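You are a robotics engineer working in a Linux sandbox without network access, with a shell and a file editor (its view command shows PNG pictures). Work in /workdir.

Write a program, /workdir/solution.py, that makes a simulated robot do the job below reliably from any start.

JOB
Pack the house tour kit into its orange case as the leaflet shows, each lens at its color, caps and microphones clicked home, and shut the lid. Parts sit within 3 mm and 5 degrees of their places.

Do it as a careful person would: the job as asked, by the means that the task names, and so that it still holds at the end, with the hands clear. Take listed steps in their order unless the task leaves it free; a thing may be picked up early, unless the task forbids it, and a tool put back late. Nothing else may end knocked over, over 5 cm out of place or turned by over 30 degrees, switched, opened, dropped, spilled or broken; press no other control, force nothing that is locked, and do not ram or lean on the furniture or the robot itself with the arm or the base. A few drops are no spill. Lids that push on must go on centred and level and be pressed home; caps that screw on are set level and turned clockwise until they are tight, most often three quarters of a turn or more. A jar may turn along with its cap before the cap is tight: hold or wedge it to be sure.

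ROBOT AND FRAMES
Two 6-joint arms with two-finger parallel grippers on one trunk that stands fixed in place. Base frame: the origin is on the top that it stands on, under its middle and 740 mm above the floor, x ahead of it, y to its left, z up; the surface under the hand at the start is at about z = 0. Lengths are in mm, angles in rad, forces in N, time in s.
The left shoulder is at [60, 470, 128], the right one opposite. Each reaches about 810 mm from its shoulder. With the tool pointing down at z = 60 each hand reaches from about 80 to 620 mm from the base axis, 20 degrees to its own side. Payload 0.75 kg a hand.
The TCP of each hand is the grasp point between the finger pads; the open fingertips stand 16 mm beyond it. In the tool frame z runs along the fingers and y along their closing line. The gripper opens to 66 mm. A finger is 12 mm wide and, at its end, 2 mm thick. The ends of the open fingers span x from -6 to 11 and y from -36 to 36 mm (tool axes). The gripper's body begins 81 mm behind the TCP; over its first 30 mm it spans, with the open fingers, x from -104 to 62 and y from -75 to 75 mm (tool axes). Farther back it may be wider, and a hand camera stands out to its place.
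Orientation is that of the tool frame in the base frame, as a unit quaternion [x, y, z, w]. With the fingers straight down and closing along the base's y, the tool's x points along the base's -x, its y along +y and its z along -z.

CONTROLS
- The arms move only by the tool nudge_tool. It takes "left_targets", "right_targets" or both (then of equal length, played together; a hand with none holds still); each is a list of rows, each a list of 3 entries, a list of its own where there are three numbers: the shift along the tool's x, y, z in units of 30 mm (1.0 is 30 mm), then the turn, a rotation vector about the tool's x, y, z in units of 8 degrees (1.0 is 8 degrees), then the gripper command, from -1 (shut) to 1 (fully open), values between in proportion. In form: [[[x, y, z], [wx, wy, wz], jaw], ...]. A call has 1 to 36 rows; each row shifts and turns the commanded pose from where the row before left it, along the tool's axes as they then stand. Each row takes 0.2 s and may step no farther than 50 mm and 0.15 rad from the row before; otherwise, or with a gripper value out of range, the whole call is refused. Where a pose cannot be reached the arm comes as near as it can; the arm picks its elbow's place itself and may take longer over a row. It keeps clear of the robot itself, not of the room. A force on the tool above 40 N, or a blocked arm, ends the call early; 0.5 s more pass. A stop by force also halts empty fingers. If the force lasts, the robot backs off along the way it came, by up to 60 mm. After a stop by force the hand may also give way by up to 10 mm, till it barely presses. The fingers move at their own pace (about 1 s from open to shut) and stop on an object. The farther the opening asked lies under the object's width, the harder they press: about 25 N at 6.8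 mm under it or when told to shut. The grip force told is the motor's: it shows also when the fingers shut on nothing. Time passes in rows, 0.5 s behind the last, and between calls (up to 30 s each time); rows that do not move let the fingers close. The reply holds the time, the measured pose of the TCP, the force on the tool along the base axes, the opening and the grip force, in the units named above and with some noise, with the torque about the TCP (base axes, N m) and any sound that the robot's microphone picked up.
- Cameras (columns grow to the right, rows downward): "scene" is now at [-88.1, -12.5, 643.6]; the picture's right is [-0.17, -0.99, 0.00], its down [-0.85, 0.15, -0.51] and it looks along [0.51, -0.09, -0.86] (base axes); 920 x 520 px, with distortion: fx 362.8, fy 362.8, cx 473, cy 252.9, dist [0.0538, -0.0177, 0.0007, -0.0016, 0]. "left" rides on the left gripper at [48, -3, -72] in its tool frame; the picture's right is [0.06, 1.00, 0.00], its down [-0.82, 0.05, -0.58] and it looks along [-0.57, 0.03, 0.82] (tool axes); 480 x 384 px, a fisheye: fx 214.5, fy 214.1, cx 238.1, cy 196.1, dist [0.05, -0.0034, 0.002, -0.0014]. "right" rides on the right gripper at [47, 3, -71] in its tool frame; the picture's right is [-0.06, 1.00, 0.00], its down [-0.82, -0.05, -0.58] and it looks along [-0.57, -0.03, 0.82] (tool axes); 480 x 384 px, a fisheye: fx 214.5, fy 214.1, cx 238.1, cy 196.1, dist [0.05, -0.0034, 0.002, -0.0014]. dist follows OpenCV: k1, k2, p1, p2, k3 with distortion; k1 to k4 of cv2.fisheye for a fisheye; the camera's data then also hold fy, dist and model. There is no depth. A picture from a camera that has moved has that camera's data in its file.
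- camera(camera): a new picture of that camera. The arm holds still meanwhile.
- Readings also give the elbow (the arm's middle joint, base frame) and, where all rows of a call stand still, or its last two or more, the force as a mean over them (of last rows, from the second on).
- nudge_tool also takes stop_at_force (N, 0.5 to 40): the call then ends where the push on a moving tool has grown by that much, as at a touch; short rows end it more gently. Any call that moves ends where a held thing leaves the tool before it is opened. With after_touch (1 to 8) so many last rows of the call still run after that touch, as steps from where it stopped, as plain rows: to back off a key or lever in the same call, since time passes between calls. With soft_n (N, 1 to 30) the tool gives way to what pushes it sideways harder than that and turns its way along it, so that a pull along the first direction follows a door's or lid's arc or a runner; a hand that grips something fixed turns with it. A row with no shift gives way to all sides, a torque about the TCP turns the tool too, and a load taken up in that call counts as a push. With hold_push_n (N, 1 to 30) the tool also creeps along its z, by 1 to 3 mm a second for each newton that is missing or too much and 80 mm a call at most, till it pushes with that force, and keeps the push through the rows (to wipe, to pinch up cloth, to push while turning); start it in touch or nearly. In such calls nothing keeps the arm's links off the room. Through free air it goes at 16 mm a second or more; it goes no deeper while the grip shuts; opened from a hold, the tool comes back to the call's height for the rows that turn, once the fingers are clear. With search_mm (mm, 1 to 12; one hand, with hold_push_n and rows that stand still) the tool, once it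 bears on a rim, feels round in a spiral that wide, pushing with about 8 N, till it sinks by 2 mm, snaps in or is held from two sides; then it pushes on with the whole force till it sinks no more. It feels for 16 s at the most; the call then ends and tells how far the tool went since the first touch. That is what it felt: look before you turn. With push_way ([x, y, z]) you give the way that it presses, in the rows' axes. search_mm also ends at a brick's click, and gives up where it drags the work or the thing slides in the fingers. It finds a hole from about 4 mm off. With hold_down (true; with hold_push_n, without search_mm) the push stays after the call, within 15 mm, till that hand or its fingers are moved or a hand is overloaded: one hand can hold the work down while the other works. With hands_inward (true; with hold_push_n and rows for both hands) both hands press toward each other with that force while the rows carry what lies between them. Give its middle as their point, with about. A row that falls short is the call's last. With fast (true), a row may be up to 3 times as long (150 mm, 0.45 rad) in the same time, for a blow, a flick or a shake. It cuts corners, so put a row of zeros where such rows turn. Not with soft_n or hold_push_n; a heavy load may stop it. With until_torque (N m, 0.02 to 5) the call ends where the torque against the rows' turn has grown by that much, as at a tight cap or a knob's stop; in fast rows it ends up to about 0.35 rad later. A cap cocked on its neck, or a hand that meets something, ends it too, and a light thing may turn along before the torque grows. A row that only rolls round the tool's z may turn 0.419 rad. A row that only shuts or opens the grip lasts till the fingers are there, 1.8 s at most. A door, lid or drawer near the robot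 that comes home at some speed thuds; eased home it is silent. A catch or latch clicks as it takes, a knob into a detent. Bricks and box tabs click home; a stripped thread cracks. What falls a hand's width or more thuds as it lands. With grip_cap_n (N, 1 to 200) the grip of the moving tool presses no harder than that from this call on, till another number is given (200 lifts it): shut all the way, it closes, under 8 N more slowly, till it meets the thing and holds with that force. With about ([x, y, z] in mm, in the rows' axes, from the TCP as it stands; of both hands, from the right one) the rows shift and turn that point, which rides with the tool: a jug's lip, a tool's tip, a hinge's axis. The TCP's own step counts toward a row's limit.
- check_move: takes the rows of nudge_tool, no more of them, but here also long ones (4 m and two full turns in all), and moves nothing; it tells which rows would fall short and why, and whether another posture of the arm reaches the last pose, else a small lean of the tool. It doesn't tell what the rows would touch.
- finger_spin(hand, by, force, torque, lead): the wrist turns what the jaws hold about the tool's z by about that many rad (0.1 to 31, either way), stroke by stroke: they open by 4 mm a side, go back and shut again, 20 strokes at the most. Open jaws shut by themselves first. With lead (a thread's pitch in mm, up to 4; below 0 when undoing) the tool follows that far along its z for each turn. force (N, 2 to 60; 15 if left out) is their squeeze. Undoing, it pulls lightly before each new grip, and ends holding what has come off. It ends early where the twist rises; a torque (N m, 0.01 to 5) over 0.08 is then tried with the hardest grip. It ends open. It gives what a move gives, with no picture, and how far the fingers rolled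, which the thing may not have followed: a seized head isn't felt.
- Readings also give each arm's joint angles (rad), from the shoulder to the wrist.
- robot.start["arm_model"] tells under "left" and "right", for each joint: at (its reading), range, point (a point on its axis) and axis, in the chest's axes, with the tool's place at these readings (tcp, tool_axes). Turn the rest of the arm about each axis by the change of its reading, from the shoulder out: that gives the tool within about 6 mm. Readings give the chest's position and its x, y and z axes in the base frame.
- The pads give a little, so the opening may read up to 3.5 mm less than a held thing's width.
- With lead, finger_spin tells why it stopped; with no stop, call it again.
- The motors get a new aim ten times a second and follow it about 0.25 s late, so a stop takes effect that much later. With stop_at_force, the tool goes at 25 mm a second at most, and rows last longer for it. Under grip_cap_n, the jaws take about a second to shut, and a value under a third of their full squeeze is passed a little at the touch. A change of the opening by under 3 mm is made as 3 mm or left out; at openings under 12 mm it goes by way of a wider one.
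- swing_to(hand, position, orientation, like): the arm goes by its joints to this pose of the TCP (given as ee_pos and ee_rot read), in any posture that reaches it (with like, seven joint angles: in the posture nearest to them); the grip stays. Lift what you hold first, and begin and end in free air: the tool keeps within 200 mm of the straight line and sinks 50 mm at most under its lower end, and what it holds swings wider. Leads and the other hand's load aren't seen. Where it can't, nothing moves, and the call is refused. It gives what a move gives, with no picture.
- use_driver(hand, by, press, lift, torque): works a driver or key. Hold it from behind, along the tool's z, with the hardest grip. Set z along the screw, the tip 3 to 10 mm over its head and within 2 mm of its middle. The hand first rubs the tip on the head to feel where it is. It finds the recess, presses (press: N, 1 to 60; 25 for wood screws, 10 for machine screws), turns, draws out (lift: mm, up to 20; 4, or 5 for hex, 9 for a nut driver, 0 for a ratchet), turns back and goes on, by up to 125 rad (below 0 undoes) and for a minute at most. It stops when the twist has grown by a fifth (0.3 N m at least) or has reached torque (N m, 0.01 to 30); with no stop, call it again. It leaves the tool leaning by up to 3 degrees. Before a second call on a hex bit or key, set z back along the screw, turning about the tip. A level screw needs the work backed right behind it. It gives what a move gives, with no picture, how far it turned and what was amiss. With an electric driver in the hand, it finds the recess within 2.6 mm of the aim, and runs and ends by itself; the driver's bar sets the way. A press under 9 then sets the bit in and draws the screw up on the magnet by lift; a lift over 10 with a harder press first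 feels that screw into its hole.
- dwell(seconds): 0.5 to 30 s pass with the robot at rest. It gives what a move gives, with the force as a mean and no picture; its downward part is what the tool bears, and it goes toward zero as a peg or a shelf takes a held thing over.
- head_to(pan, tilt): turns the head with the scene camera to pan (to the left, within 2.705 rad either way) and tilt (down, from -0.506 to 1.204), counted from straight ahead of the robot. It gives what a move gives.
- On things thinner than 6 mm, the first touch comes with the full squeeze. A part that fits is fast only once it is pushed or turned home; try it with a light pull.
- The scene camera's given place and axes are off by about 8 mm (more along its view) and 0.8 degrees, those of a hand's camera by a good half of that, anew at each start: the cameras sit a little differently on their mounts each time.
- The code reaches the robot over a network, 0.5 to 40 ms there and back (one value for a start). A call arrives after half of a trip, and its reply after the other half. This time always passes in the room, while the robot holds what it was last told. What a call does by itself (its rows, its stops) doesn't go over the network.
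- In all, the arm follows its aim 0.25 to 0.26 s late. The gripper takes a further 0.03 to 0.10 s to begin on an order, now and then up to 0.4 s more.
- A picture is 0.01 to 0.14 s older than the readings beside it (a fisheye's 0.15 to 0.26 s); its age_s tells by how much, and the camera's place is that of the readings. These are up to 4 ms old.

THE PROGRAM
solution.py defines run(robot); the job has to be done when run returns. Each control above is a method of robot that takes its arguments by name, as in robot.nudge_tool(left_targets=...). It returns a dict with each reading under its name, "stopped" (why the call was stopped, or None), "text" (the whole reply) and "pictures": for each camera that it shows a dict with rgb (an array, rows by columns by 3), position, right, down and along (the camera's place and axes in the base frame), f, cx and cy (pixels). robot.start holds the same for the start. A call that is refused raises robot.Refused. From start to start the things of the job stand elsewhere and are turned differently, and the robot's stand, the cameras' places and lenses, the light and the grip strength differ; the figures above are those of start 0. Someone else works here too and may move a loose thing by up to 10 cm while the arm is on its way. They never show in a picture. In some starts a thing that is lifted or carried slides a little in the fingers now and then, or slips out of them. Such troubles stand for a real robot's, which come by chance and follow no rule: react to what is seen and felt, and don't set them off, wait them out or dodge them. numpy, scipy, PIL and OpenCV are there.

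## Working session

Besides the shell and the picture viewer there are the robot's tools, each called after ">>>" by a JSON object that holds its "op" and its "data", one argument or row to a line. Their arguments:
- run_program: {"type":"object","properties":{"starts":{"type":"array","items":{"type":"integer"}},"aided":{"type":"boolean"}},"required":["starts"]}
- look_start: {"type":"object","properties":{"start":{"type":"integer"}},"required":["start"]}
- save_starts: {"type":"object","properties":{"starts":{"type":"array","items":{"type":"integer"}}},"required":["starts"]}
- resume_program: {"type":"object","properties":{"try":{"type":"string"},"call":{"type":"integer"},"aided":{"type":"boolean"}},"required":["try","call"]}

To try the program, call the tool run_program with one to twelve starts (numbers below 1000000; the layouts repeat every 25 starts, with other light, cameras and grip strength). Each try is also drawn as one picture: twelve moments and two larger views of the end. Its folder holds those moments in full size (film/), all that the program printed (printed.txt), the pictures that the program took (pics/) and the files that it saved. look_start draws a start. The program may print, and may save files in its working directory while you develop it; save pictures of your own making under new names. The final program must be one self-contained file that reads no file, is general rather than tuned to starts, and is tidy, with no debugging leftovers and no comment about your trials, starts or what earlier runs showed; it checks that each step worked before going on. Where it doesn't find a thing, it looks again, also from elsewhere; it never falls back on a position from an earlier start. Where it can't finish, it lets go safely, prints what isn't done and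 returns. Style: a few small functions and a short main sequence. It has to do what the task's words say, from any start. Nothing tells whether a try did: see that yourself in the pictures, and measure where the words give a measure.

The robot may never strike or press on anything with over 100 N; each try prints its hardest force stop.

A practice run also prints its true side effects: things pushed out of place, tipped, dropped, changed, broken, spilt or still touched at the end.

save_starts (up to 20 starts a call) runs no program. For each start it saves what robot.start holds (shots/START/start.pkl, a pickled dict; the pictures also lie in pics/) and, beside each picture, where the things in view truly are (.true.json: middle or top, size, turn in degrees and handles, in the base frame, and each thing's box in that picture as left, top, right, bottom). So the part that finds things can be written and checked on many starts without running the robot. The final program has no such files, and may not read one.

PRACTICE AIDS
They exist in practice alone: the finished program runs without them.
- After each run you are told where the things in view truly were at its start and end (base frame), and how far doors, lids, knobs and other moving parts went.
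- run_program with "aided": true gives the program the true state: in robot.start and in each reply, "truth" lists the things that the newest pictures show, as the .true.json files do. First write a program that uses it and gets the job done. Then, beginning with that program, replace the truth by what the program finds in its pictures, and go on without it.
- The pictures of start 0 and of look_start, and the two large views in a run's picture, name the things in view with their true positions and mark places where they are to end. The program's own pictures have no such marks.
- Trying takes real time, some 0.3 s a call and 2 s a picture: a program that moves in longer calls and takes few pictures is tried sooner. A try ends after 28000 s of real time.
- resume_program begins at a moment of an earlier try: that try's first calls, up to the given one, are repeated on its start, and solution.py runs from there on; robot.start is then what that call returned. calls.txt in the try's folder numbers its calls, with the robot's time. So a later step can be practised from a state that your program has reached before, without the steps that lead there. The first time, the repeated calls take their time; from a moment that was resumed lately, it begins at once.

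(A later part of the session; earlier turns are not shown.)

View /workdir/v/a.png

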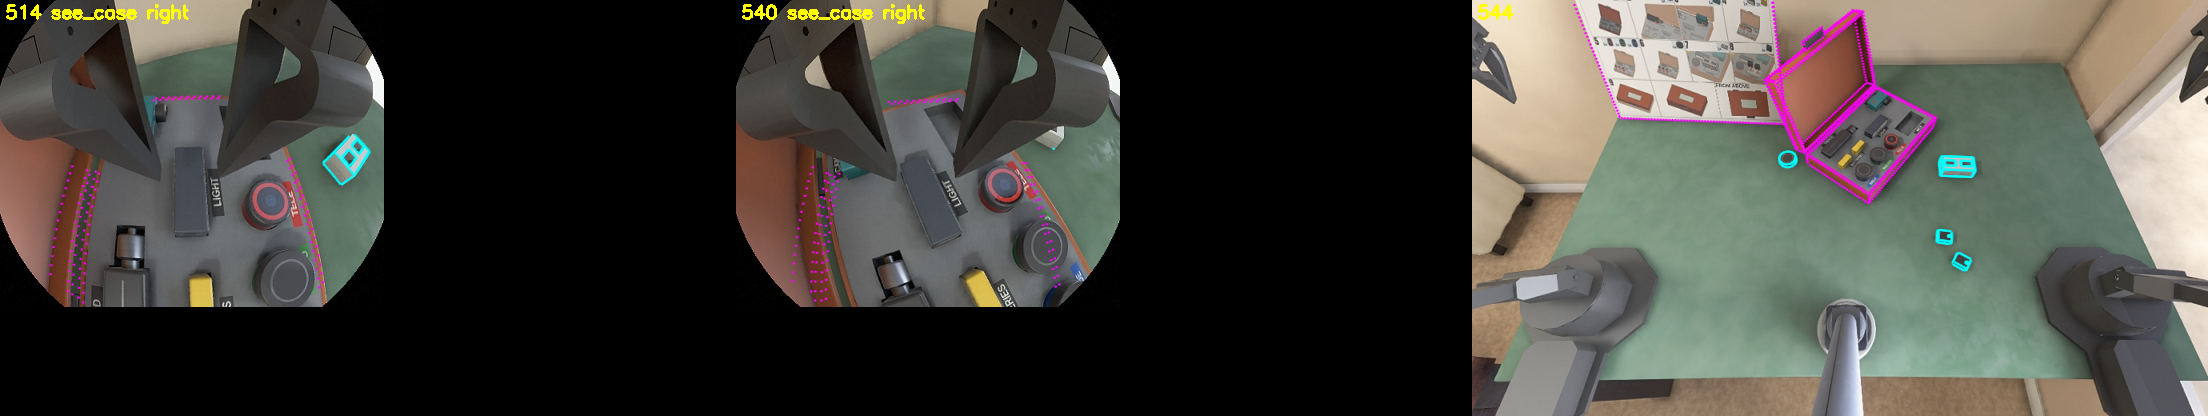

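```bash
cd /workdir && wc -l src/* && cat src/10_geometry* src/20_shapes* src/30_kit*
```

```text
   106 src/10_geometry.py
   122 src/20_shapes.py
   145 src/30_kit.py
   136 src/40_pictures.py
   200 src/45_finding.py
   209 src/50_arm.py
   151 src/55_room.py
    83 src/60_calibration.py
   286 src/70_bench.py
   134 src/75_planning.py
   165 src/80_handling.py
    93 src/83_sliding.py
    72 src/85_lid.py
    81 src/90_main.py
  1983 total
"""Pack the house tour kit into its case as the leaflet shows, and shut the lid.

Lengths are in mm, angles in rad; a pose is a 4 x 4 matrix, in the base frame unless its name or
its comment says otherwise. The main sequence is at the end of the file.
"""
import collections
import contextlib
import copy
import itertools

import cv2
import numpy as np
from scipy.spatial.transform import Rotation

X, Y, Z = 0, 1, 2
DEG = np.pi / 180


class Setback(Exception):
    """A step did not work out; it may be tried again."""


class Failure(Exception):
    """The job cannot be finished."""


# ---------------------------------------------------------------- poses and fitting

def turn(axis, angle):
    """The pose (or stack of poses) that turns by angle about a coordinate axis."""
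    pose = np.broadcast_to(np.eye(4), np.shape(angle) + (4, 4)).copy()
    i, j = (axis + 1) % 3, (axis + 2) % 3
    pose[..., i, i] = pose[..., j, j] = np.cos(angle)
    pose[..., j, i] = np.sin(angle)
    pose[..., i, j] = -pose[..., j, i]
    return pose


def shift(x=0.0, y=0.0, z=0.0):
    """The pose (or stack of poses) that shifts by x, y, z."""
    pose = np.broadcast_to(np.eye(4), np.broadcast(x, y, z).shape + (4, 4)).copy()
    pose[..., X, 3], pose[..., Y, 3], pose[..., Z, 3] = x, y, z
    return pose


def twist(six):
    """The pose (or stack of poses) of a shift and a rotation vector."""
    six = np.asarray(six, float)
    pose = shift(six[..., 0], six[..., 1], six[..., 2])
    pose[..., :3, :3] = Rotation.from_rotvec(six[..., 3:]).as_matrix()
    return pose


def untwist(pose):
    return np.concatenate([pose[..., :3, 3], Rotation.from_matrix(pose[..., :3, :3]).as_rotvec()], -1)


def inverse(pose):
    return np.linalg.inv(pose)


def rotate(pose, vectors):
    return vectors @ np.swapaxes(pose[..., :3, :3], -1, -2)


def apply(pose, points):
    return rotate(pose, points) + pose[..., None, :3, 3]


def level(pose):
    """The nearest pose that stands upright on the table."""
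    return shift(*pose[:2, 3]) @ turn(Z, np.arctan2(pose[Y, X], pose[X, X]))


def origin(pose):
    return pose[..., :3, 3]


def length(vectors):
    return np.linalg.norm(vectors, axis=-1)


def unit(vectors):
    return vectors / (length(vectors)[..., None] + 1e-9)


def dot(a, b):
    return (a * b).sum(-1)


def grid(*axes):
    """All combinations of the values of the axes, one in each row."""
    return np.stack(np.meshgrid(*axes, indexing="ij"), -1).reshape(-1, len(axes)).astype(float)


def solve(misfit, spread, guess=None, outlier=2.0, rounds=4):
    """Robust least squares for values that are expected within spread of zero."""
    spread = np.asarray(spread, float)
    scaled = np.zeros(len(spread)) if guess is None else guess / np.maximum(spread, 1e-9)
    steps = np.eye(len(spread))
    for _ in range(rounds):
        now = misfit(scaled * spread)
        slope = np.stack([(misfit((scaled + 1e-3 * step) * spread) - now) / 1e-3 for step in steps], 1)
        weighted = slope.T / (1 + (now / outlier) ** 2)
        scaled = scaled - np.linalg.solve(weighted @ slope + steps, weighted @ now + scaled)
    return scaled * spread
# ---------------------------------------------------------------- shapes

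def rectangle(width, depth, x=0.0, y=0.0):
    return np.array([(-1, -1), (1, -1), (1, 1), (-1, 1)]) * (width / 2, depth / 2) + (x, y)


def circle(diameter, x=0.0, y=0.0):
    angles = np.arange(0, 360, 9 if diameter > 15 else 30) * DEG
    return np.c_[np.cos(angles), np.sin(angles)] * diameter / 2 + (x, y)


def at_height(outline, z):
    return np.c_[outline, np.full(len(outline), z)]


def edge_samples(start, end, one_side, other_side, fillet=0.0, spacing=2.5):
    """Points along an edge; each with the edge's direction, its faces' normals and its fillet."""
    count = max(1, int(length(end - start) / spacing))
    points = start + np.outer((np.arange(count) + 0.7) / (count + 0.4), end - start)
    rest = np.r_[unit(end - start), one_side, other_side, fillet]
    return np.c_[points, np.tile(rest, (count, 1))]


class Prism:
    """A convex outline, drawn out from z = low to z = high of a frame, with rounded edges."""

    def __init__(self, outline, low, high, colour, fillet=0.0, frame=np.eye(4)):
        self.colour, self.measures, self.frame = colour, (outline, low, high, colour, fillet), frame
        along = unit(np.roll(outline, -1, 0) - outline)
        out = np.c_[along[:, Y], -along[:, X]]
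        before = np.roll(out, 1, 0)
        core = outline - fillet * (out + before) / (1 + dot(out, before))[:, None]
        self.corners = apply(frame, np.vstack([at_height(outline, low), at_height(outline, high)]))
        self.normals = rotate(frame, np.vstack([at_height(out, 0), (0, 0, -1), (0, 0, 1)]))
        self.reach = (self.corners @ self.normals.T).max(0)
        foot, top = (apply(frame, at_height(core, z)) for z in (low + fillet, high - fillet))
        sides, down, up = self.normals[:-2], self.normals[-2], self.normals[-1]
        edges = []
        for i in range(len(outline)):
            edges.append(edge_samples(top[i - 1], top[i], sides[i - 1], up, fillet))
            if high > low:
                edges.append(edge_samples(foot[i - 1], foot[i], sides[i - 1], down, fillet))
                edges.append(edge_samples(foot[i], top[i], sides[i - 1], sides[i], fillet))
        self.edges = np.vstack(edges)
        self.flat, self.round = high == low, len(outline) > 8
        if self.flat:
            self.edges[:, 6:9] = up
        near, far = np.r_[outline.min(0), low], np.r_[outline.max(0), high]
        self.middle, self.half = frame @ shift(*(near + far) / 2), (far - near) / 2
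        self.radius = self.half[X] if self.round else 0.0

    def placed(self, pose):
        return Prism(*self.measures, pose @ self.frame)

    def entry(self, points, eye, margin):
        """Where the sight from the eye (0) to each point (1) enters the prism, grown by margin; else inf."""
        rate = self.normals @ (points - eye).T + 1e-9
        crossing = (self.reach + margin - self.normals @ eye)[:, None] / rate
        enter = np.where(rate < 0, crossing, 0).max(0)
        return np.where(enter < np.where(rate > 0, crossing, np.inf).min(0), enter, np.inf)


def balls_in(low, high, radius):
    """Balls (x, y, z, radius) that fill a box."""
    axes = [np.linspace(a + radius, b - radius, 1 + int(np.ceil((b - a - 2 * radius) / (1.4 * radius))))
            for a, b in zip(low, high)]
    return grid(*axes, [radius])


def mark(outline, z, colour, frame=np.eye(4)):
    """A flat patch on a face that looks along the frame's z."""
    return Prism(outline, z, z, colour, frame=frame)


class Shape:
    """Prisms and the flat marks on them."""

    def __init__(self, *prisms):
        self.prisms = prisms
        self.solids = [prism for prism in prisms if not prism.flat]
        self.edges = np.vstack([prism.edges for prism in prisms])
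        corners = np.vstack([prism.corners for prism in prisms])
        self.corners, self.low, self.high = corners, corners.min(0), corners.max(0)

    def hides(self, points, eye, margin):
        return np.any([np.zeros(len(points))] + [solid.entry(points, eye, margin) < 1 for solid in self.solids], 0)

    def first_met(self, points, eye):
        """Which prism the sight from the eye through each of the points meets first; -1 for none."""
        entries = np.array([prism.entry(points, eye, 0.02 * i * prism.flat) for i, prism in enumerate(self.prisms)])
        return np.where(np.isfinite(entries).any(0), entries.argmin(0), -1)

    def outline(self, eye):
        """Points on the edges that show from the eye, and the edges' directions, shortened where they are soft."""
        core, along, one, other, fillet = np.split(self.edges, [3, 6, 9, 12], 1)
        sight = unit(eye - core)
        facing = np.c_[dot(one, sight), dot(other, sight)]
        contour = (facing.min(1) < 0) & (facing.max(1) > 0)
        crease = (facing.min(1) > 0.15) & (abs(dot(one, other) - 0.25) < 0.5)
        marked = (facing.min(1) > 0.25) & (dot(one, other) > 0.999)
        grazing = unit(np.cross(along, sight))
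        grazing *= np.sign(dot(grazing, one + other))[:, None]
        points = core + fillet * np.where(contour[:, None], grazing, unit(one + other))
        shown = np.flatnonzero(contour | crease | marked)
        shown = shown[~self.hides(points[shown], eye, -0.6)]
        return points[shown], (along / (1 + 2 * fillet * crease[:, None]))[shown]


def corner_shift(shape, pose, other):
    """How far a shape's corners lie apart, at the most, between two poses."""
    return length(apply(pose, shape.corners) - apply(other, shape.corners)).max()


class Body:
    """A shape at a pose."""

    def __init__(self, name, shape, pose=None):
        self.name, self.shape, self.pose = name, shape, pose

    def hides(self, points, eye, margin=1.5):
        local = apply(inverse(self.pose), np.vstack([points, eye]))
        return self.shape.hides(local[:-1], local[-1], margin)
# ---------------------------------------------------------------- the kit, as the leaflet shows it
# The case's frame: origin under its middle, x to the right, y toward the hinge.

PINCH = np.array([3.5, 0.0, 15.0])      # middle of the fingertips' line of contact, tool frame
AT_PINCH = shift(*PINCH)
FOAM = 36.0
HINGE = shift(0, 93, FOAM)
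LID_OPEN = 105 * DEG
FACING_FRONT = turn(X, 90 * DEG)        # its z looks along -y
FACING_BACK = turn(Z, 180 * DEG) @ FACING_FRONT
LENS_HOLES = (-105, -50, 5)

POCKETS = [
    *(circle(35, x, -48) for x in LENS_HOLES),
    rectangle(73, 39, 85, -48), rectangle(67, 23, 22, 8), rectangle(35, 14, -105, 4), rectangle(35, 14, -55, 4),
    np.array([(-116.5, 37.5), (-33, 37.5), (-33, 41.2), (-3.3, 41.2),
              (-3.3, 62.8), (-33, 62.8), (-33, 66.5), (-116.5, 66.5)]),
    np.array([(65.5, 38.5), (98.3, 38.5), (98.3, 29.2), (122.2, 29.2),
              (122.2, 38.5), (124.5, 38.5), (124.5, 65.5), (65.5, 65.5)])]
LABELS = [*(rectangle(40, 9, x, -75) for x in LENS_HOLES), rectangle(40, 9, 85, -76),
          rectangle(40, 9, 22, -12), rectangle(50, 9, -80, -12), rectangle(50, 9, 95, 74.5),
          rectangle(50, 9, -75, 75)]
FOAM_TOP = Shape(*(mark(outline, FOAM, None) for outline in
                   [rectangle(280, 180), rectangle(270, 170), *POCKETS, *LABELS]))
FOAM_BLOCK = Prism(rectangle(280, 180), 0, FOAM, None)
FOAM_BLOCK.edges = FOAM_BLOCK.edges[:0]             # it only hides what is sunk in it
CASE = Shape(Prism(rectangle(280, 180), 0, FOAM, "orange"), mark(rectangle(272, 172), FOAM, "grey"))
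LID = Shape(Prism(rectangle(280, 180, 0, -93), 24, 28, "orange"),
            *(Prism(rectangle(4, 180, x, -93), 0, 24, "orange") for x in (-138, 138)),
            *(Prism(rectangle(272, 4, 0, y), 0, 24, "orange") for y in (-5, -181)),
            Prism(rectangle(60, 17, 0, -191.5), 18, 22, "dark"))
LEANING = turn(X, 63 * DEG)
LEAFLET = Shape(Prism(rectangle(420, 297, 0, 148.5), -5, 0, "white", frame=LEANING))
LEAFLET_FOOT = Shape(Prism(rectangle(420, 100, 0, 50), -1, 0, "white", frame=LEANING),
                     *(mark(rectangle(78, 48, x, 52), 0, "orange", LEANING) for x in (-153, -27, 122)))
LEAFLET_STAND = Shape(Prism(rectangle(424, 188, 0, 98), 0, 10, None), Prism(rectangle(424, 110, 0, 115), 0, 110, None))
WALL = Shape(Prism(rectangle(2000, 100, 0, 50), 0, 900, None))


def lid_pose(case_pose, angle):
    return case_pose @ HINGE @ turn(X, -np.asarray(angle))


OPEN_CASE = Shape(*CASE.prisms, *(plate.placed(lid_pose(np.eye(4), LID_OPEN)) for plate in LID.prisms))


class Kind:
    """A sort of part. Its frame has its origin under its first prism and, when packed, the case's axes.

    It looks the same after each of its spins, and can lie on the table in each of its rests,
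    of which one is the usual one.
    A grip is a pose of the tool in its frame; the fingertips go bite deep beside it, and
    keep aside from its middle by so much along x.
    """

    def __init__(self, name, prisms, spins=1, bite=10.0, aside=0.0, usual=0):
        self.name, self.shape, block = name, Shape(*prisms), prisms[0]
        self.size, self.middle, self.round = 2 * block.half, origin(block.middle), block.round
        self.usual = usual
        self.centre = (self.shape.low + self.shape.high) / 2
        self.spins = turn(Z, np.arange(spins) * 360 / spins * DEG)
        self.rests = [shift(z=-apply(face, self.shape.corners)[:, Z].min()) @ face for face in
                      [*turn(X, np.array([0, -90, 180, 90]) * DEG), *turn(Y, np.array([90, -90]) * DEG)]]
        self.rests = np.array(self.rests[:3 if self.round else 6]) @ shift(*-self.middle * (1, 1, 0))
        self.rests[:, :2, 3] -= apply(self.rests, self.middle[None])[:, 0, :2]
        grips = []
        for axis, hand in ((X, turn(Z, 90 * DEG)), (Y, np.eye(4)), (Z, turn(X, 90 * DEG))):
            if self.size[axis] < 60 and not (self.round and axis == Y):
                sideways = [other for other in (X, Y, Z) if other != axis and (other == Z or not self.round)]
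                pinches = [np.zeros(3), *(sign * (block.half - bite) * np.eye(3)[other]
                                          for other in sideways for sign in (1, -1))]
                pinches = [pinch + (aside * (axis != X and not pinch[X]), 0, 0) for pinch in pinches]
                for pinch, flip, pitch in itertools.product(pinches, (0, 180), range(0, 360, 15)):
                    pose = shift(*self.middle + pinch) @ hand @ turn(Y, pitch * DEG) @ turn(Z, flip * DEG)
                    grips.append((pose @ shift(*-PINCH), self.size[axis], length(pinch[:2]),
                                  ((block.half + pinch * np.sign(pose[:3, Z])) / (abs(pose[:3, Z]) + 1e-6)).min()))
        self.grips, self.widths, levers, bites = (np.array(each) for each in zip(*grips))
        self.awkwardness = self.widths / 40 + levers / 10 + np.maximum(9 - bites, 0) / 2

    def stands_round(self, pose):
        return self.round and abs(pose[Z, Z]) > 0.9


def lens(colour, height):
    return Kind(colour + " lens", [
        Prism(circle(34), 0, height, "dark", 1.2), Prism(circle(34.1), height - 20, height - 10, colour),
        mark(circle(28.8), height, colour), mark(circle(21.9), height, "glass"), mark(circle(9.5), height, "navy")], 24)


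ALONG_X = turn(Z, 90 * DEG) @ FACING_FRONT
BLUE_LENS, GREEN_LENS, RED_LENS = lens("blue", 34), lens("green", 30), lens("red", 42)
CAP = Kind("cap", [Prism(circle(38.8), 0, 12, "dark", 1.2)], 24, bite=8.0)
BATTERY = Kind("battery", [Prism(rectangle(34, 13), 0, 40, "yellow", 1.4)], 2)
LIGHT = Kind("light", [Prism(rectangle(66, 22), 0, 42, "dark", 1.0),
                       mark(rectangle(60, 36.5, 0, 21), 11, "white", FACING_FRONT)])
CAMERA = Kind("camera", [Prism(rectangle(58, 26), 0, 42, "teal", 1.0), mark(circle(8, -17, 0), 42, "red"),
                         Prism(circle(22, 15, 26), 13, 22, "dark", frame=FACING_FRONT),
                         mark(rectangle(51, 34, 0, 21), 13, "dark", FACING_BACK)], aside=-8.0)
TRIPOD = Kind("tripod", [Prism(rectangle(81.6, 27.6), 0, 27.8, "dark", 1.5),
                         Prism(circle(11.5, 0, 14), 41, 49, "dark", frame=ALONG_X),
                         Prism(circle(20, 0, 14), 49, 65, "grey", 0.5, frame=ALONG_X)], bite=9.0)
CHARGER = Kind("charger", [Prism(rectangle(72, 38), 0, 26, "white", 0.3),
                           *(mark(rectangle(25, 15, x), 26, "dark") for x in (-18.5, 18.5))], 2, bite=7.0)
MIC = Kind("microphone", [Prism(rectangle(23.8, 13.8), 0, 27.8, "dark", 1.4),
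                          *(mark(circle(4, 0, 22.5), 7, "cyan", face) for face in (FACING_FRONT, FACING_BACK))],
           2, bite=8.0, usual=1)

# A part's foot goes in at the height rim of the case's frame, and sinks by depth.
Place = collections.namedtuple("Place", "kind x y rim depth clicks")
PLACES = [
    Place(TRIPOD, -74.75, 52, FOAM, 16, False), Place(CAMERA, 95, 52, FOAM, 26, False),
    Place(LIGHT, 22, 8, FOAM, 26, False), *(Place(BATTERY, x, 4, FOAM, 25, False) for x in (-105, -55)),
    *(Place(kind, x, -48, FOAM, kind.size[Z] - 16, False)
      for kind, x in zip((BLUE_LENS, GREEN_LENS, RED_LENS), LENS_HOLES)),
    *(Place(CAP, x, -48, 52, 8, True) for x in LENS_HOLES),
    Place(CHARGER, 85, -48, FOAM, 16, False), *(Place(MIC, x, -48, 46, 14, True) for x in (66.5, 103.5))]
KINDS = list(dict.fromkeys(place.kind for place in PLACES))


def seat_of(place, lift=0.0):
    """The pose of a packed part in the case's frame, lifted from there."""
    return shift(place.x, place.y, place.rim - place.depth + lift)


class Part(Body):
    """A loose part, how well it matched a picture and from where that was taken."""

    def __init__(self, kind, quality, pose, eye=None):
        super().__init__(kind.name, kind.shape, pose)
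        self.kind, self.quality, self.eye = kind, quality, eye
        self.checked = False            # whether it was seen from close by, and which way it faces

    @property
    def centre(self):
        return apply(self.pose, self.kind.centre[None])[0]

    @property
    def vague(self):
        return self.quality < 0.76 and not self.checked

    def overlaps(self, other):
        """Whether another part takes up the same spot of the table, or of the picture that showed this one."""
        outlines = [cv2.convexHull(np.float32(apply(part.pose, part.shape.corners)[:, :2])) for part in (self, other)]
        return (cv2.intersectConvexConvex(*outlines)[0] > 0.2 * min(map(cv2.contourArea, outlines))
                or other.hides(self.centre[None], self.eye)[0] or self.hides(other.centre[None], self.eye)[0])
```

```bash
cd /workdir && cat src/40_pictures* src/45_finding*
```

```text
# ---------------------------------------------------------------- pictures

class Picture:
    """A camera's picture with the camera's pose; blind marks the pixels that tell nothing."""

    def __init__(self, shot, pose=None):
        self.rgb = np.asarray(shot["rgb"], np.float32)
        self.focus = np.array([shot["f"], shot["fy"]])
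        self.centre = np.array([shot["cx"], shot["cy"]])
        self.dist = np.asarray(shot["dist"], float)
        self.fisheye = shot["model"] == "fisheye"
        self.pose = pose
        if pose is None:
            self.pose = shift(*shot["position"])
            axes = np.c_[shot["right"], shot["down"], shot["along"]]
            self.pose[:3, :3] = Rotation.from_matrix(axes).as_matrix()
        self.smooth = cv2.GaussianBlur(self.rgb, (0, 0), 0.7)
        self.blind = np.zeros(self.rgb.shape[:2], np.uint8)
        self.blind[:3] = self.blind[-3:] = self.blind[:, :3] = self.blind[:, -3:] = 1
        if self.fisheye:
            rows, columns = np.indices(self.blind.shape)
            self.blind[np.hypot(columns - columns.mean(), rows - rows.mean()) > 235] = 1

    @property
    def eye(self):
        return origin(self.pose)

    def project(self, points):
        x, y, z = np.moveaxis((points - self.eye) @ self.pose[:3, :3], -1, 0)
        k = self.dist
        if self.fisheye:
            radius = np.hypot(x, y) + 1e-9
            angle = np.arctan2(radius, z)
            scale = angle * np.polyval([k[3], k[2], k[1], k[0], 1], np.minimum(angle, 1.5) ** 2) / radius
            return np.stack([x * scale, y * scale], -1) * self.focus + self.centre
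        x, y = x / np.maximum(z, 1), y / np.maximum(z, 1)
        square = np.minimum(x * x + y * y, 4)
        scale = np.polyval([k[4], k[1], k[0], 1], square) + 2 * (k[2] * y + k[3] * x)
        return np.stack([x * scale + k[3] * square, y * scale + k[2] * square], -1) * self.focus + self.centre

    def far_points(self, pixels):
        """Points on the pixels' lines of sight: where these meet the table, or 2 m off."""
        undistort = cv2.fisheye.undistortPoints if self.fisheye else cv2.undistortPoints
        scaled = (np.reshape(pixels, (-1, 1, 2)) - self.centre) / self.focus
        sight = unit(rotate(self.pose, at_height(undistort(scaled, np.eye(3), self.dist)[:, 0], 1)))
        return self.eye + sight * self.eye[Z] / np.maximum(-sight[:, Z:], self.eye[Z] / 2000)

    def covered(self, bodies, margin):
        """The pixels that are blind or that show one of the bodies, grown by margin."""
        height, width = self.blind.shape
        points = self.far_points(grid(np.arange(1, height, 3), np.arange(1, width, 3))[:, ::-1])
        hidden = np.any([np.zeros(len(points))] + [body.hides(points, self.eye, margin) for body in bodies], 0)
        hidden = hidden.reshape((height + 1) // 3, -1).astype(np.uint8)
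        return cv2.resize(hidden, (width, height), interpolation=cv2.INTER_NEAREST) | self.blind

    def lookup(self, image, pixels):
        column, row = np.moveaxis(np.rint(pixels).astype(int), -1, 0)
        return image[row.clip(0, image.shape[0] - 1), column.clip(0, image.shape[1] - 1)]

    def sees(self, points):
        return self.lookup(self.blind, self.project(points)) == 0

    def across(self, points, along):
        """The pixels of edge points and the picture's direction across the edge at each."""
        pixels = self.project(points)
        return pixels, unit(self.project(points + 0.2 * along) - pixels)[..., ::-1] * (1, -1)

    def contrast(self, points, along, masked=True):
        """How plainly the picture shows edges at the points: a mean along the last axis."""
        soft = cv2.GaussianBlur(np.log(self.rgb + 10), (0, 0), 1.5)
        counted = 1 - self.blind[..., None] * masked
        soft_x, soft_y = cv2.Sobel(soft, -1, 1, 0) * counted, cv2.Sobel(soft, -1, 0, 1) * counted
        pixels, normal = self.across(points, along)
        slope = self.lookup(soft_x, pixels) * normal[..., :1] + self.lookup(soft_y, pixels) * normal[..., 1:]
        return np.sqrt(np.minimum(length(slope), 1.0)).mean(-1)

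    def nearest_edges(self, points, along, reach):
        """The picture's edges within reach (pixels) of edge points: pixels, normals, strengths."""
        pixels, normal = self.across(points, along)
        offsets = np.arange(-reach - 1, reach + 1.01, 0.5)
        profile = 0
        for aside in (-1, 0, 1):
            line = (pixels + aside * normal[:, ::-1] * (1, -1))[:, None] + offsets[:, None] * normal[:, None]
            profile += cv2.remap(self.smooth, line.astype(np.float32), None, cv2.INTER_CUBIC) / 3
        slope = length(profile[:, 2:] - profile[:, :-2])
        before, here, after = slope[:, :-2], slope[:, 1:-1], slope[:, 2:]
        offsets = offsets[2:-2]
        merit = ((here >= before) & (here >= after)) * np.sqrt(here) * np.exp(-0.5 * (offsets / reach) ** 2)
        best = np.arange(len(pixels)), merit.argmax(1)
        between = (before - after)[best] / np.minimum((before - 2 * here + after)[best], -1e-6) / 4
        found = pixels + (offsets[best[1]] + between.clip(-0.25, 0.25))[:, None] * normal
        return found, normal, here[best] * (merit[best] > 0)


def visible_outline(picture, shape, pose, blockers):
    """The edge points of a shape at a pose, and their directions, that the picture can show."""
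    points, along = shape.outline(origin(inverse(pose) @ picture.pose))
    points, along = apply(pose, points), rotate(pose, along)
    shown = picture.sees(points)
    for blocker in blockers:
        shown[shown] = ~blocker.hides(points[shown], picture.eye)
    return points[shown], along[shown]


def search_edges(picture, shape, pose, pivot, twists, blockers=()):
    """Among the twists of the pose about pivot, the pose whose edges show best."""
    points, along = visible_outline(picture, shape, pose, blockers)
    if len(points) < 12:
        return pose
    every = slice(None, None, 1 + len(points) // 160)
    moves = pivot @ twist(twists) @ inverse(pivot)
    return moves[picture.contrast(apply(moves, points[every]), rotate(moves, along[every])).argmax()] @ pose


def fit_edges(picture, shape, expected, pivot, spread, blockers=(), guess=None, reaches=(6, 4, 3, 2, 2)):
    """Fit a shape's pose to the picture's edges; spread tells how far it may twist about pivot.

    Gives the pose and the share of its visible edges that the picture bears out.
    """
    back = inverse(pivot)
    pose = expected if guess is None else guess
    six = untwist(back @ pose @ inverse(expected) @ pivot)
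    for reach in reaches:
        points, along = visible_outline(picture, shape, pose, blockers)
        if len(points) < 12:
            return expected, 0.0
        found, normal, strength = picture.nearest_edges(points, along, reach)
        local = apply(back @ expected @ inverse(pose), points)
        weight = length(along) * np.minimum(strength / 8, 1) * min(1, (60 / len(points)) ** 0.5)

        def gaps(six):
            return dot(picture.project(apply(pivot @ twist(six), local)) - found, normal)

        six = solve(lambda six: gaps(six) * weight * 6 / reach, spread, six, 1.5 * weight + 1e-6, 3)
        pose = pivot @ twist(six) @ back @ expected
    return pose, np.average((abs(gaps(six)) < 0.8) & (strength > 3), weights=length(along))
# ---------------------------------------------------------------- finding things by colour and shape

# Greenness, warmth and lightness of each colour: logarithms of ratios, the last two against the table.
TINTS = {"dark": (0, -0.03, -0.7), "grey": (0, 0, -0.1), "white": (0.01, 0.09, 0.4), "yellow": (0.46, 1.37, 0),
         "teal": (0.32, -0.62, -0.25), "blue": (0.05, -1.3, -0.1), "green": (0.78, -0.07, -0.15),
         "red": (-0.55, 1.6, -0.4), "cyan": (0.2, -0.8, 0.6), "orange": (-0.08, 1.3, 0),
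         "glass": (-0.03, -0.75, -1.2), "navy": (-0.06, -0.7, -0.4)}
TO_TINTS = np.float32([(-0.5, 1, -0.5), (1, 0, -1), (1 / 3, 1 / 3, 1 / 3)]).T       # from log red, green, blue
Match = collections.namedtuple("Match", "quality pose")


def weighed(tints):
    """Tints scaled so that equal differences tell about equally much."""
    scaled = np.asarray(tints, np.float32) * np.float32((1, 0.5, 0.13))
    return scaled / np.sqrt(np.maximum(length(scaled[..., :2]) / 0.22, 1))[..., None]


def correlate(image, template):
    return cv2.matchTemplate(image.astype(np.float32), template.astype(np.float32), cv2.TM_CCORR)


class Colours:
    """How each pixel of a picture differs from the green table round it; known bodies are left out."""

    def __init__(self, picture, known=(), margin=3):
        self.picture = picture
        tints = np.log(picture.smooth + 8) @ TO_TINTS
        greenness, warmth, _ = cv2.split(cv2.GaussianBlur(tints, (0, 0), 1.5))
        table = (abs(greenness - 0.19) < 0.09) & (abs(warmth) < 0.65) & (picture.blind == 0)
        table &= abs(warmth - np.median(np.r_[warmth[table], 0])) < 0.3
        share = (table + np.float32(1e-4))[..., None]
        usual = (tints * share ** 2).sum((0, 1)) / (share ** 2).sum()
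        local = cv2.blur(np.where(table[..., None], tints, usual) * share, (61, 61))
        local /= cv2.blur(share, (61, 61))[..., None]
        self.table = (usual[0], 0, 0)
        self.excess = weighed(tints - usual * (0, 1, 0) - local * (0, 0, 1))
        self.excess -= weighed(local * (1, 1, 0) - usual * (0, 1, 0))
        glare = (picture.smooth > (248, 200, -1)).all(-1)
        self.excess[glare] = weighed(TINTS["white"]) - weighed(self.table)
        self.excess_if_yellow = self.excess.copy()
        self.excess_if_yellow[glare & (picture.smooth[..., 2] < 235)] = weighed(TINTS["yellow"]) - weighed(self.table)
        self.open = (picture.covered(known, margin) == 0).astype(np.float32)
        self.table_pixels = np.uint8(table)

    def within_table(self):
        """Leave out all that lies beyond the table's edges."""
        outlines = cv2.findContours(cv2.erode(self.table_pixels, np.ones((7, 7))), cv2.RETR_EXTERNAL, cv2.CHAIN_APPROX_SIMPLE)[0]
        large = [outline for outline in outlines if cv2.contourArea(outline) > 2000]
        inside = np.zeros_like(self.open)
        self.open *= cv2.fillConvexPoly(inside, cv2.convexHull(np.vstack(large)), 1) if large else inside
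        return self

    def sample(self, points, colour=None):
        """The excess over the table at a grid of points, and whether the picture is open there.

        Glare counts as white, or as yellow where that is the colour looked for.
        """
        pixels = self.picture.project(points).astype(np.float32)
        excess = self.excess_if_yellow if colour == "yellow" else self.excess
        return [cv2.remap(image, pixels, None, cv2.INTER_LINEAR) for image in (excess, self.open)]

    def bare(self, points):
        """How much a grid of points looks like the bare table, and how much like something else."""
        excess, open_ = self.sample(points)
        other = (length(excess) / 0.09 - 0.6).clip(0, 1)
        return (1 - other) * open_, other * open_

    def screen(self, shape, poses, cell, border):
        """A grid of points, cell apart and square to the sight, over the shape at all of the poses."""
        corners = apply(poses, shape.corners).reshape(-1, 3) - self.picture.eye
        sight = corners.mean(0)
        aside = unit(np.cross(sight, (1e-6, 0, 1)))
        axes = np.array([unit(np.cross(sight, aside)), aside]) * cell
        spread = abs(corners / (corners @ unit(sight)).clip(1)[:, None] @ axes.T).max(0) * length(sight) / cell ** 2
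        half = (spread + 1).astype(int).clip(0, 120) + border
        return self.picture.eye + sight + (np.moveaxis(np.indices(2 * half + 1), 0, -1) - half) @ axes

    def paint(self, shape, pose, screen):
        """The excess that the shape at a pose would give on a screen, and where it covers that."""
        eye = self.picture.eye
        local = apply(inverse(pose), np.vstack([screen.reshape(-1, 3), eye]))
        met = shape.first_met(local[:-1], local[-1]).reshape(screen.shape[:2])
        palette = np.exp(np.array([*(TINTS[prism.colour] for prism in shape.prisms), self.table]) @ inverse(TO_TINTS))
        pixel = length(screen.mean((0, 1)) - eye) / self.picture.focus[0] / length(screen[0, 1] - screen[0, 0])
        blurred = cv2.GaussianBlur(palette[met], (0, 0), np.hypot(1.1 * pixel, 0.4))
        return weighed(np.log(blurred) @ TO_TINTS) - weighed(self.table), np.uint8(met >= 0)

    def match(self, shape, poses, reach, cell):
        """For each of the poses, the best match of the shape within reach (mm) of it, sideways.

        The quality is 1 where all of the shape shows in its colours with the table all round it.
        """
        rim, extra = 1 + int(np.cbrt((shape.high - shape.low).prod()) / 5 / cell), int(reach / cell)
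        screen = self.screen(shape, poses, cell, rim + extra)
        excess, open_ = self.sample(screen, shape.prisms[0].colour)
        excess *= open_[..., None]
        sights = screen - self.picture.eye
        sight, (rows, columns) = sights.mean((0, 1)), np.array(open_.shape) - 2 * extra
        matches = []
        for pose in poses:
            template, covered = self.paint(shape, pose, screen[extra:, extra:][:rows, :columns])
            window = cv2.dilate(covered, cv2.getStructuringElement(cv2.MORPH_ELLIPSE, (2 * rim + 1,) * 2))
            quality = 2 * correlate(excess, template) / (
                correlate(dot(excess, excess), window) + correlate(0.25 + 0.75 * open_, dot(template, template)) + 1e-6)
            row, column = np.unravel_index(quality.argmax(), quality.shape)
            toward = sights[row + rows // 2, column + columns // 2]
            matches.append(Match(quality.max(), shift(*(toward * sight[Z] / min(toward[Z], -1) - sight)[:2]) @ pose))
        return sorted(matches, key=lambda match: -match.quality)

    def refine(self, shape, pose, reach, cell, turning=7.5):
        """The best match near a pose, within reach (mm) and turning (degrees) of it."""
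        for step, near in ((turning / 1.5, reach), (turning / 4, 3 * cell)):
            pivot = shift(*apply(pose, shape.corners).mean(0))
            poses = pivot @ turn(Z, np.array([-1, 0, 1] if turning else [0]) * step * DEG) @ inverse(pivot) @ pose
            quality, pose = self.match(shape, poses, near, cell)[0]
        return Match(quality, pose)

    def blobs(self):
        """Spots on the table where something shows that is not known."""
        xs, ys = np.arange(-160, 760, 4), np.arange(-660, 661, 4)
        points = grid(xs, ys, [12]).reshape(len(xs), len(ys), 3)
        table, other = self.bare(points)
        something = cv2.GaussianBlur(other, (0, 0), 2.0)
        something *= cv2.blur(table, (41, 41)) > cv2.blur(other, (41, 41))
        something *= length(points - self.picture.eye) < 2.2 * self.picture.eye[Z]
        spots = []
        while something.max() > 0.4 and len(spots) < 50:
            row, column = np.unravel_index(something.argmax(), something.shape)
            spots.append(points[row, column])
            cv2.circle(something, (int(column), int(row)), 9, 0, -1)
        return spots


def best_of(matches):
    return max(matches, key=lambda match: match.quality)


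def poses_at(kind, rest, spot):
    """The poses, 15 degrees apart, that a part can have at a spot when it lies in this rest."""
    spins = len(kind.spins) if abs(rest[Z, Z]) > 0.9 else 1
    return shift(*spot[:2]) @ turn(Z, np.arange(0, 360 / spins, 15) * DEG) @ rest


def find_case(picture):
    """The open case's pose according to a picture of the whole table, and how well it is borne out."""
    colours = Colours(picture, FIXED)
    pose = best_of(colours.match(OPEN_CASE, shift(*spot) @ turn(Z, np.arange(0, 360, 15) * DEG), 120, 12)[0]
                   for spot in grid((200, 400), (-220, 0, 220))).pose
    quality, pose = colours.refine(OPEN_CASE, pose, 40, 4, turning=15)
    steps = np.arange(-12, 13, 2)
    pose = search_edges(picture, FOAM_TOP, pose, pose, grid(steps, steps, [0], [0], [0], np.arange(-5, 6) * DEG))
    lid = Body("lid", LID, lid_pose(pose, LID_OPEN))
    return Match(quality, fit_edges(picture, FOAM_TOP, pose, pose, (10, 10, 0, 0, 0, 0.05), [lid], None, (3, 2, 2))[0])


def find_leaflet(picture, known):
    """The pose of the leaflet, which stands across the table."""
    colours = Colours(picture, known, 8)
    pose = best_of(colours.match(LEAFLET_FOOT, shift(*spot) @ turn(Z, np.arange(-102, -77, 4) * DEG), 64, 6)[0]
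                   for spot in grid((350, 450, 550), np.arange(-400, 401, 100))).pose
    pose = colours.refine(LEAFLET_FOOT, pose, 30, 3, turning=3).pose
    return fit_edges(picture, LEAFLET, pose, pose, (10, 10, 0, 0, 0, 0.03), known, reaches=(6, 4, 3, 2))[0]


def fit_on_table(picture, part, pose, blockers):
    """Fit the pose of a part that lies on the table to a picture's edges."""
    pivot, turning = shift(*apply(pose, part.kind.centre[None])[0]), not part.kind.stands_round(pose)
    return fit_edges(picture, part.shape, pose, pivot, (3, 3, 0.3, 0.003, 0.003, 0.05 * turning), blockers)


def find_parts(picture, known, kinds, sought):
    """What may lie on the table in a picture: parts of these kinds, those of the sought kind on any side."""
    colours, parts = Colours(picture, known, 5).within_table(), []
    for spot in colours.blobs():
        matches = []
        for kind in kinds:
            for i in range(len(kind.rests)) if kind is sought else [kind.usual]:
                quality, pose = colours.match(kind.shape, poses_at(kind, kind.rests[i], spot), 30, 2.5)[0]
                matches.append((quality, pose, kind, 1.0 if i == kind.usual else 0.94))
        for quality, pose, kind, trust in sorted(matches, key=lambda match: -match[0] * match[3])[:3]:
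            if quality > 0.5:
                turning = 7.5 * (not kind.stands_round(pose))
                part = Part(kind, *colours.refine(kind.shape, pose, 9, 1.5, turning), picture.eye)
                part.quality = trust * (0.6 * part.quality + 0.4 * fit_on_table(picture, part, part.pose, known)[1])
                parts.append(part)
    return [part for part in parts if part.quality > 0.6]


def locate(picture, part, others):
    """The best match, by colours and edges, of a part near its pose; also turned by right angles, if clearly better."""
    colours, middle = Colours(picture, others), shift(*apply(part.pose, part.kind.middle[None])[0])
    turns = 4 // min(len(part.kind.spins), 4) if abs(part.pose[Z, Z]) > 0.9 else 4
    turned = middle @ turn(Z, np.arange(turns) * 90 * DEG) @ inverse(middle) @ part.pose
    guesses = [colours.refine(part.shape, pose, 20, 1.0, 7.5 * (turns > 1)).pose for pose in turned]
    matches = []
    for i, guess in enumerate([part.pose, *guesses]):
        pose, share = fit_on_table(picture, part, guess, others)
        quality = colours.match(part.shape, pose[None], 2, 1.0)[0].quality
        matches.append(Match(0.7 * quality + 0.3 * share - 0.05 * (i > 1) * part.checked, pose))
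    return best_of(matches)
```

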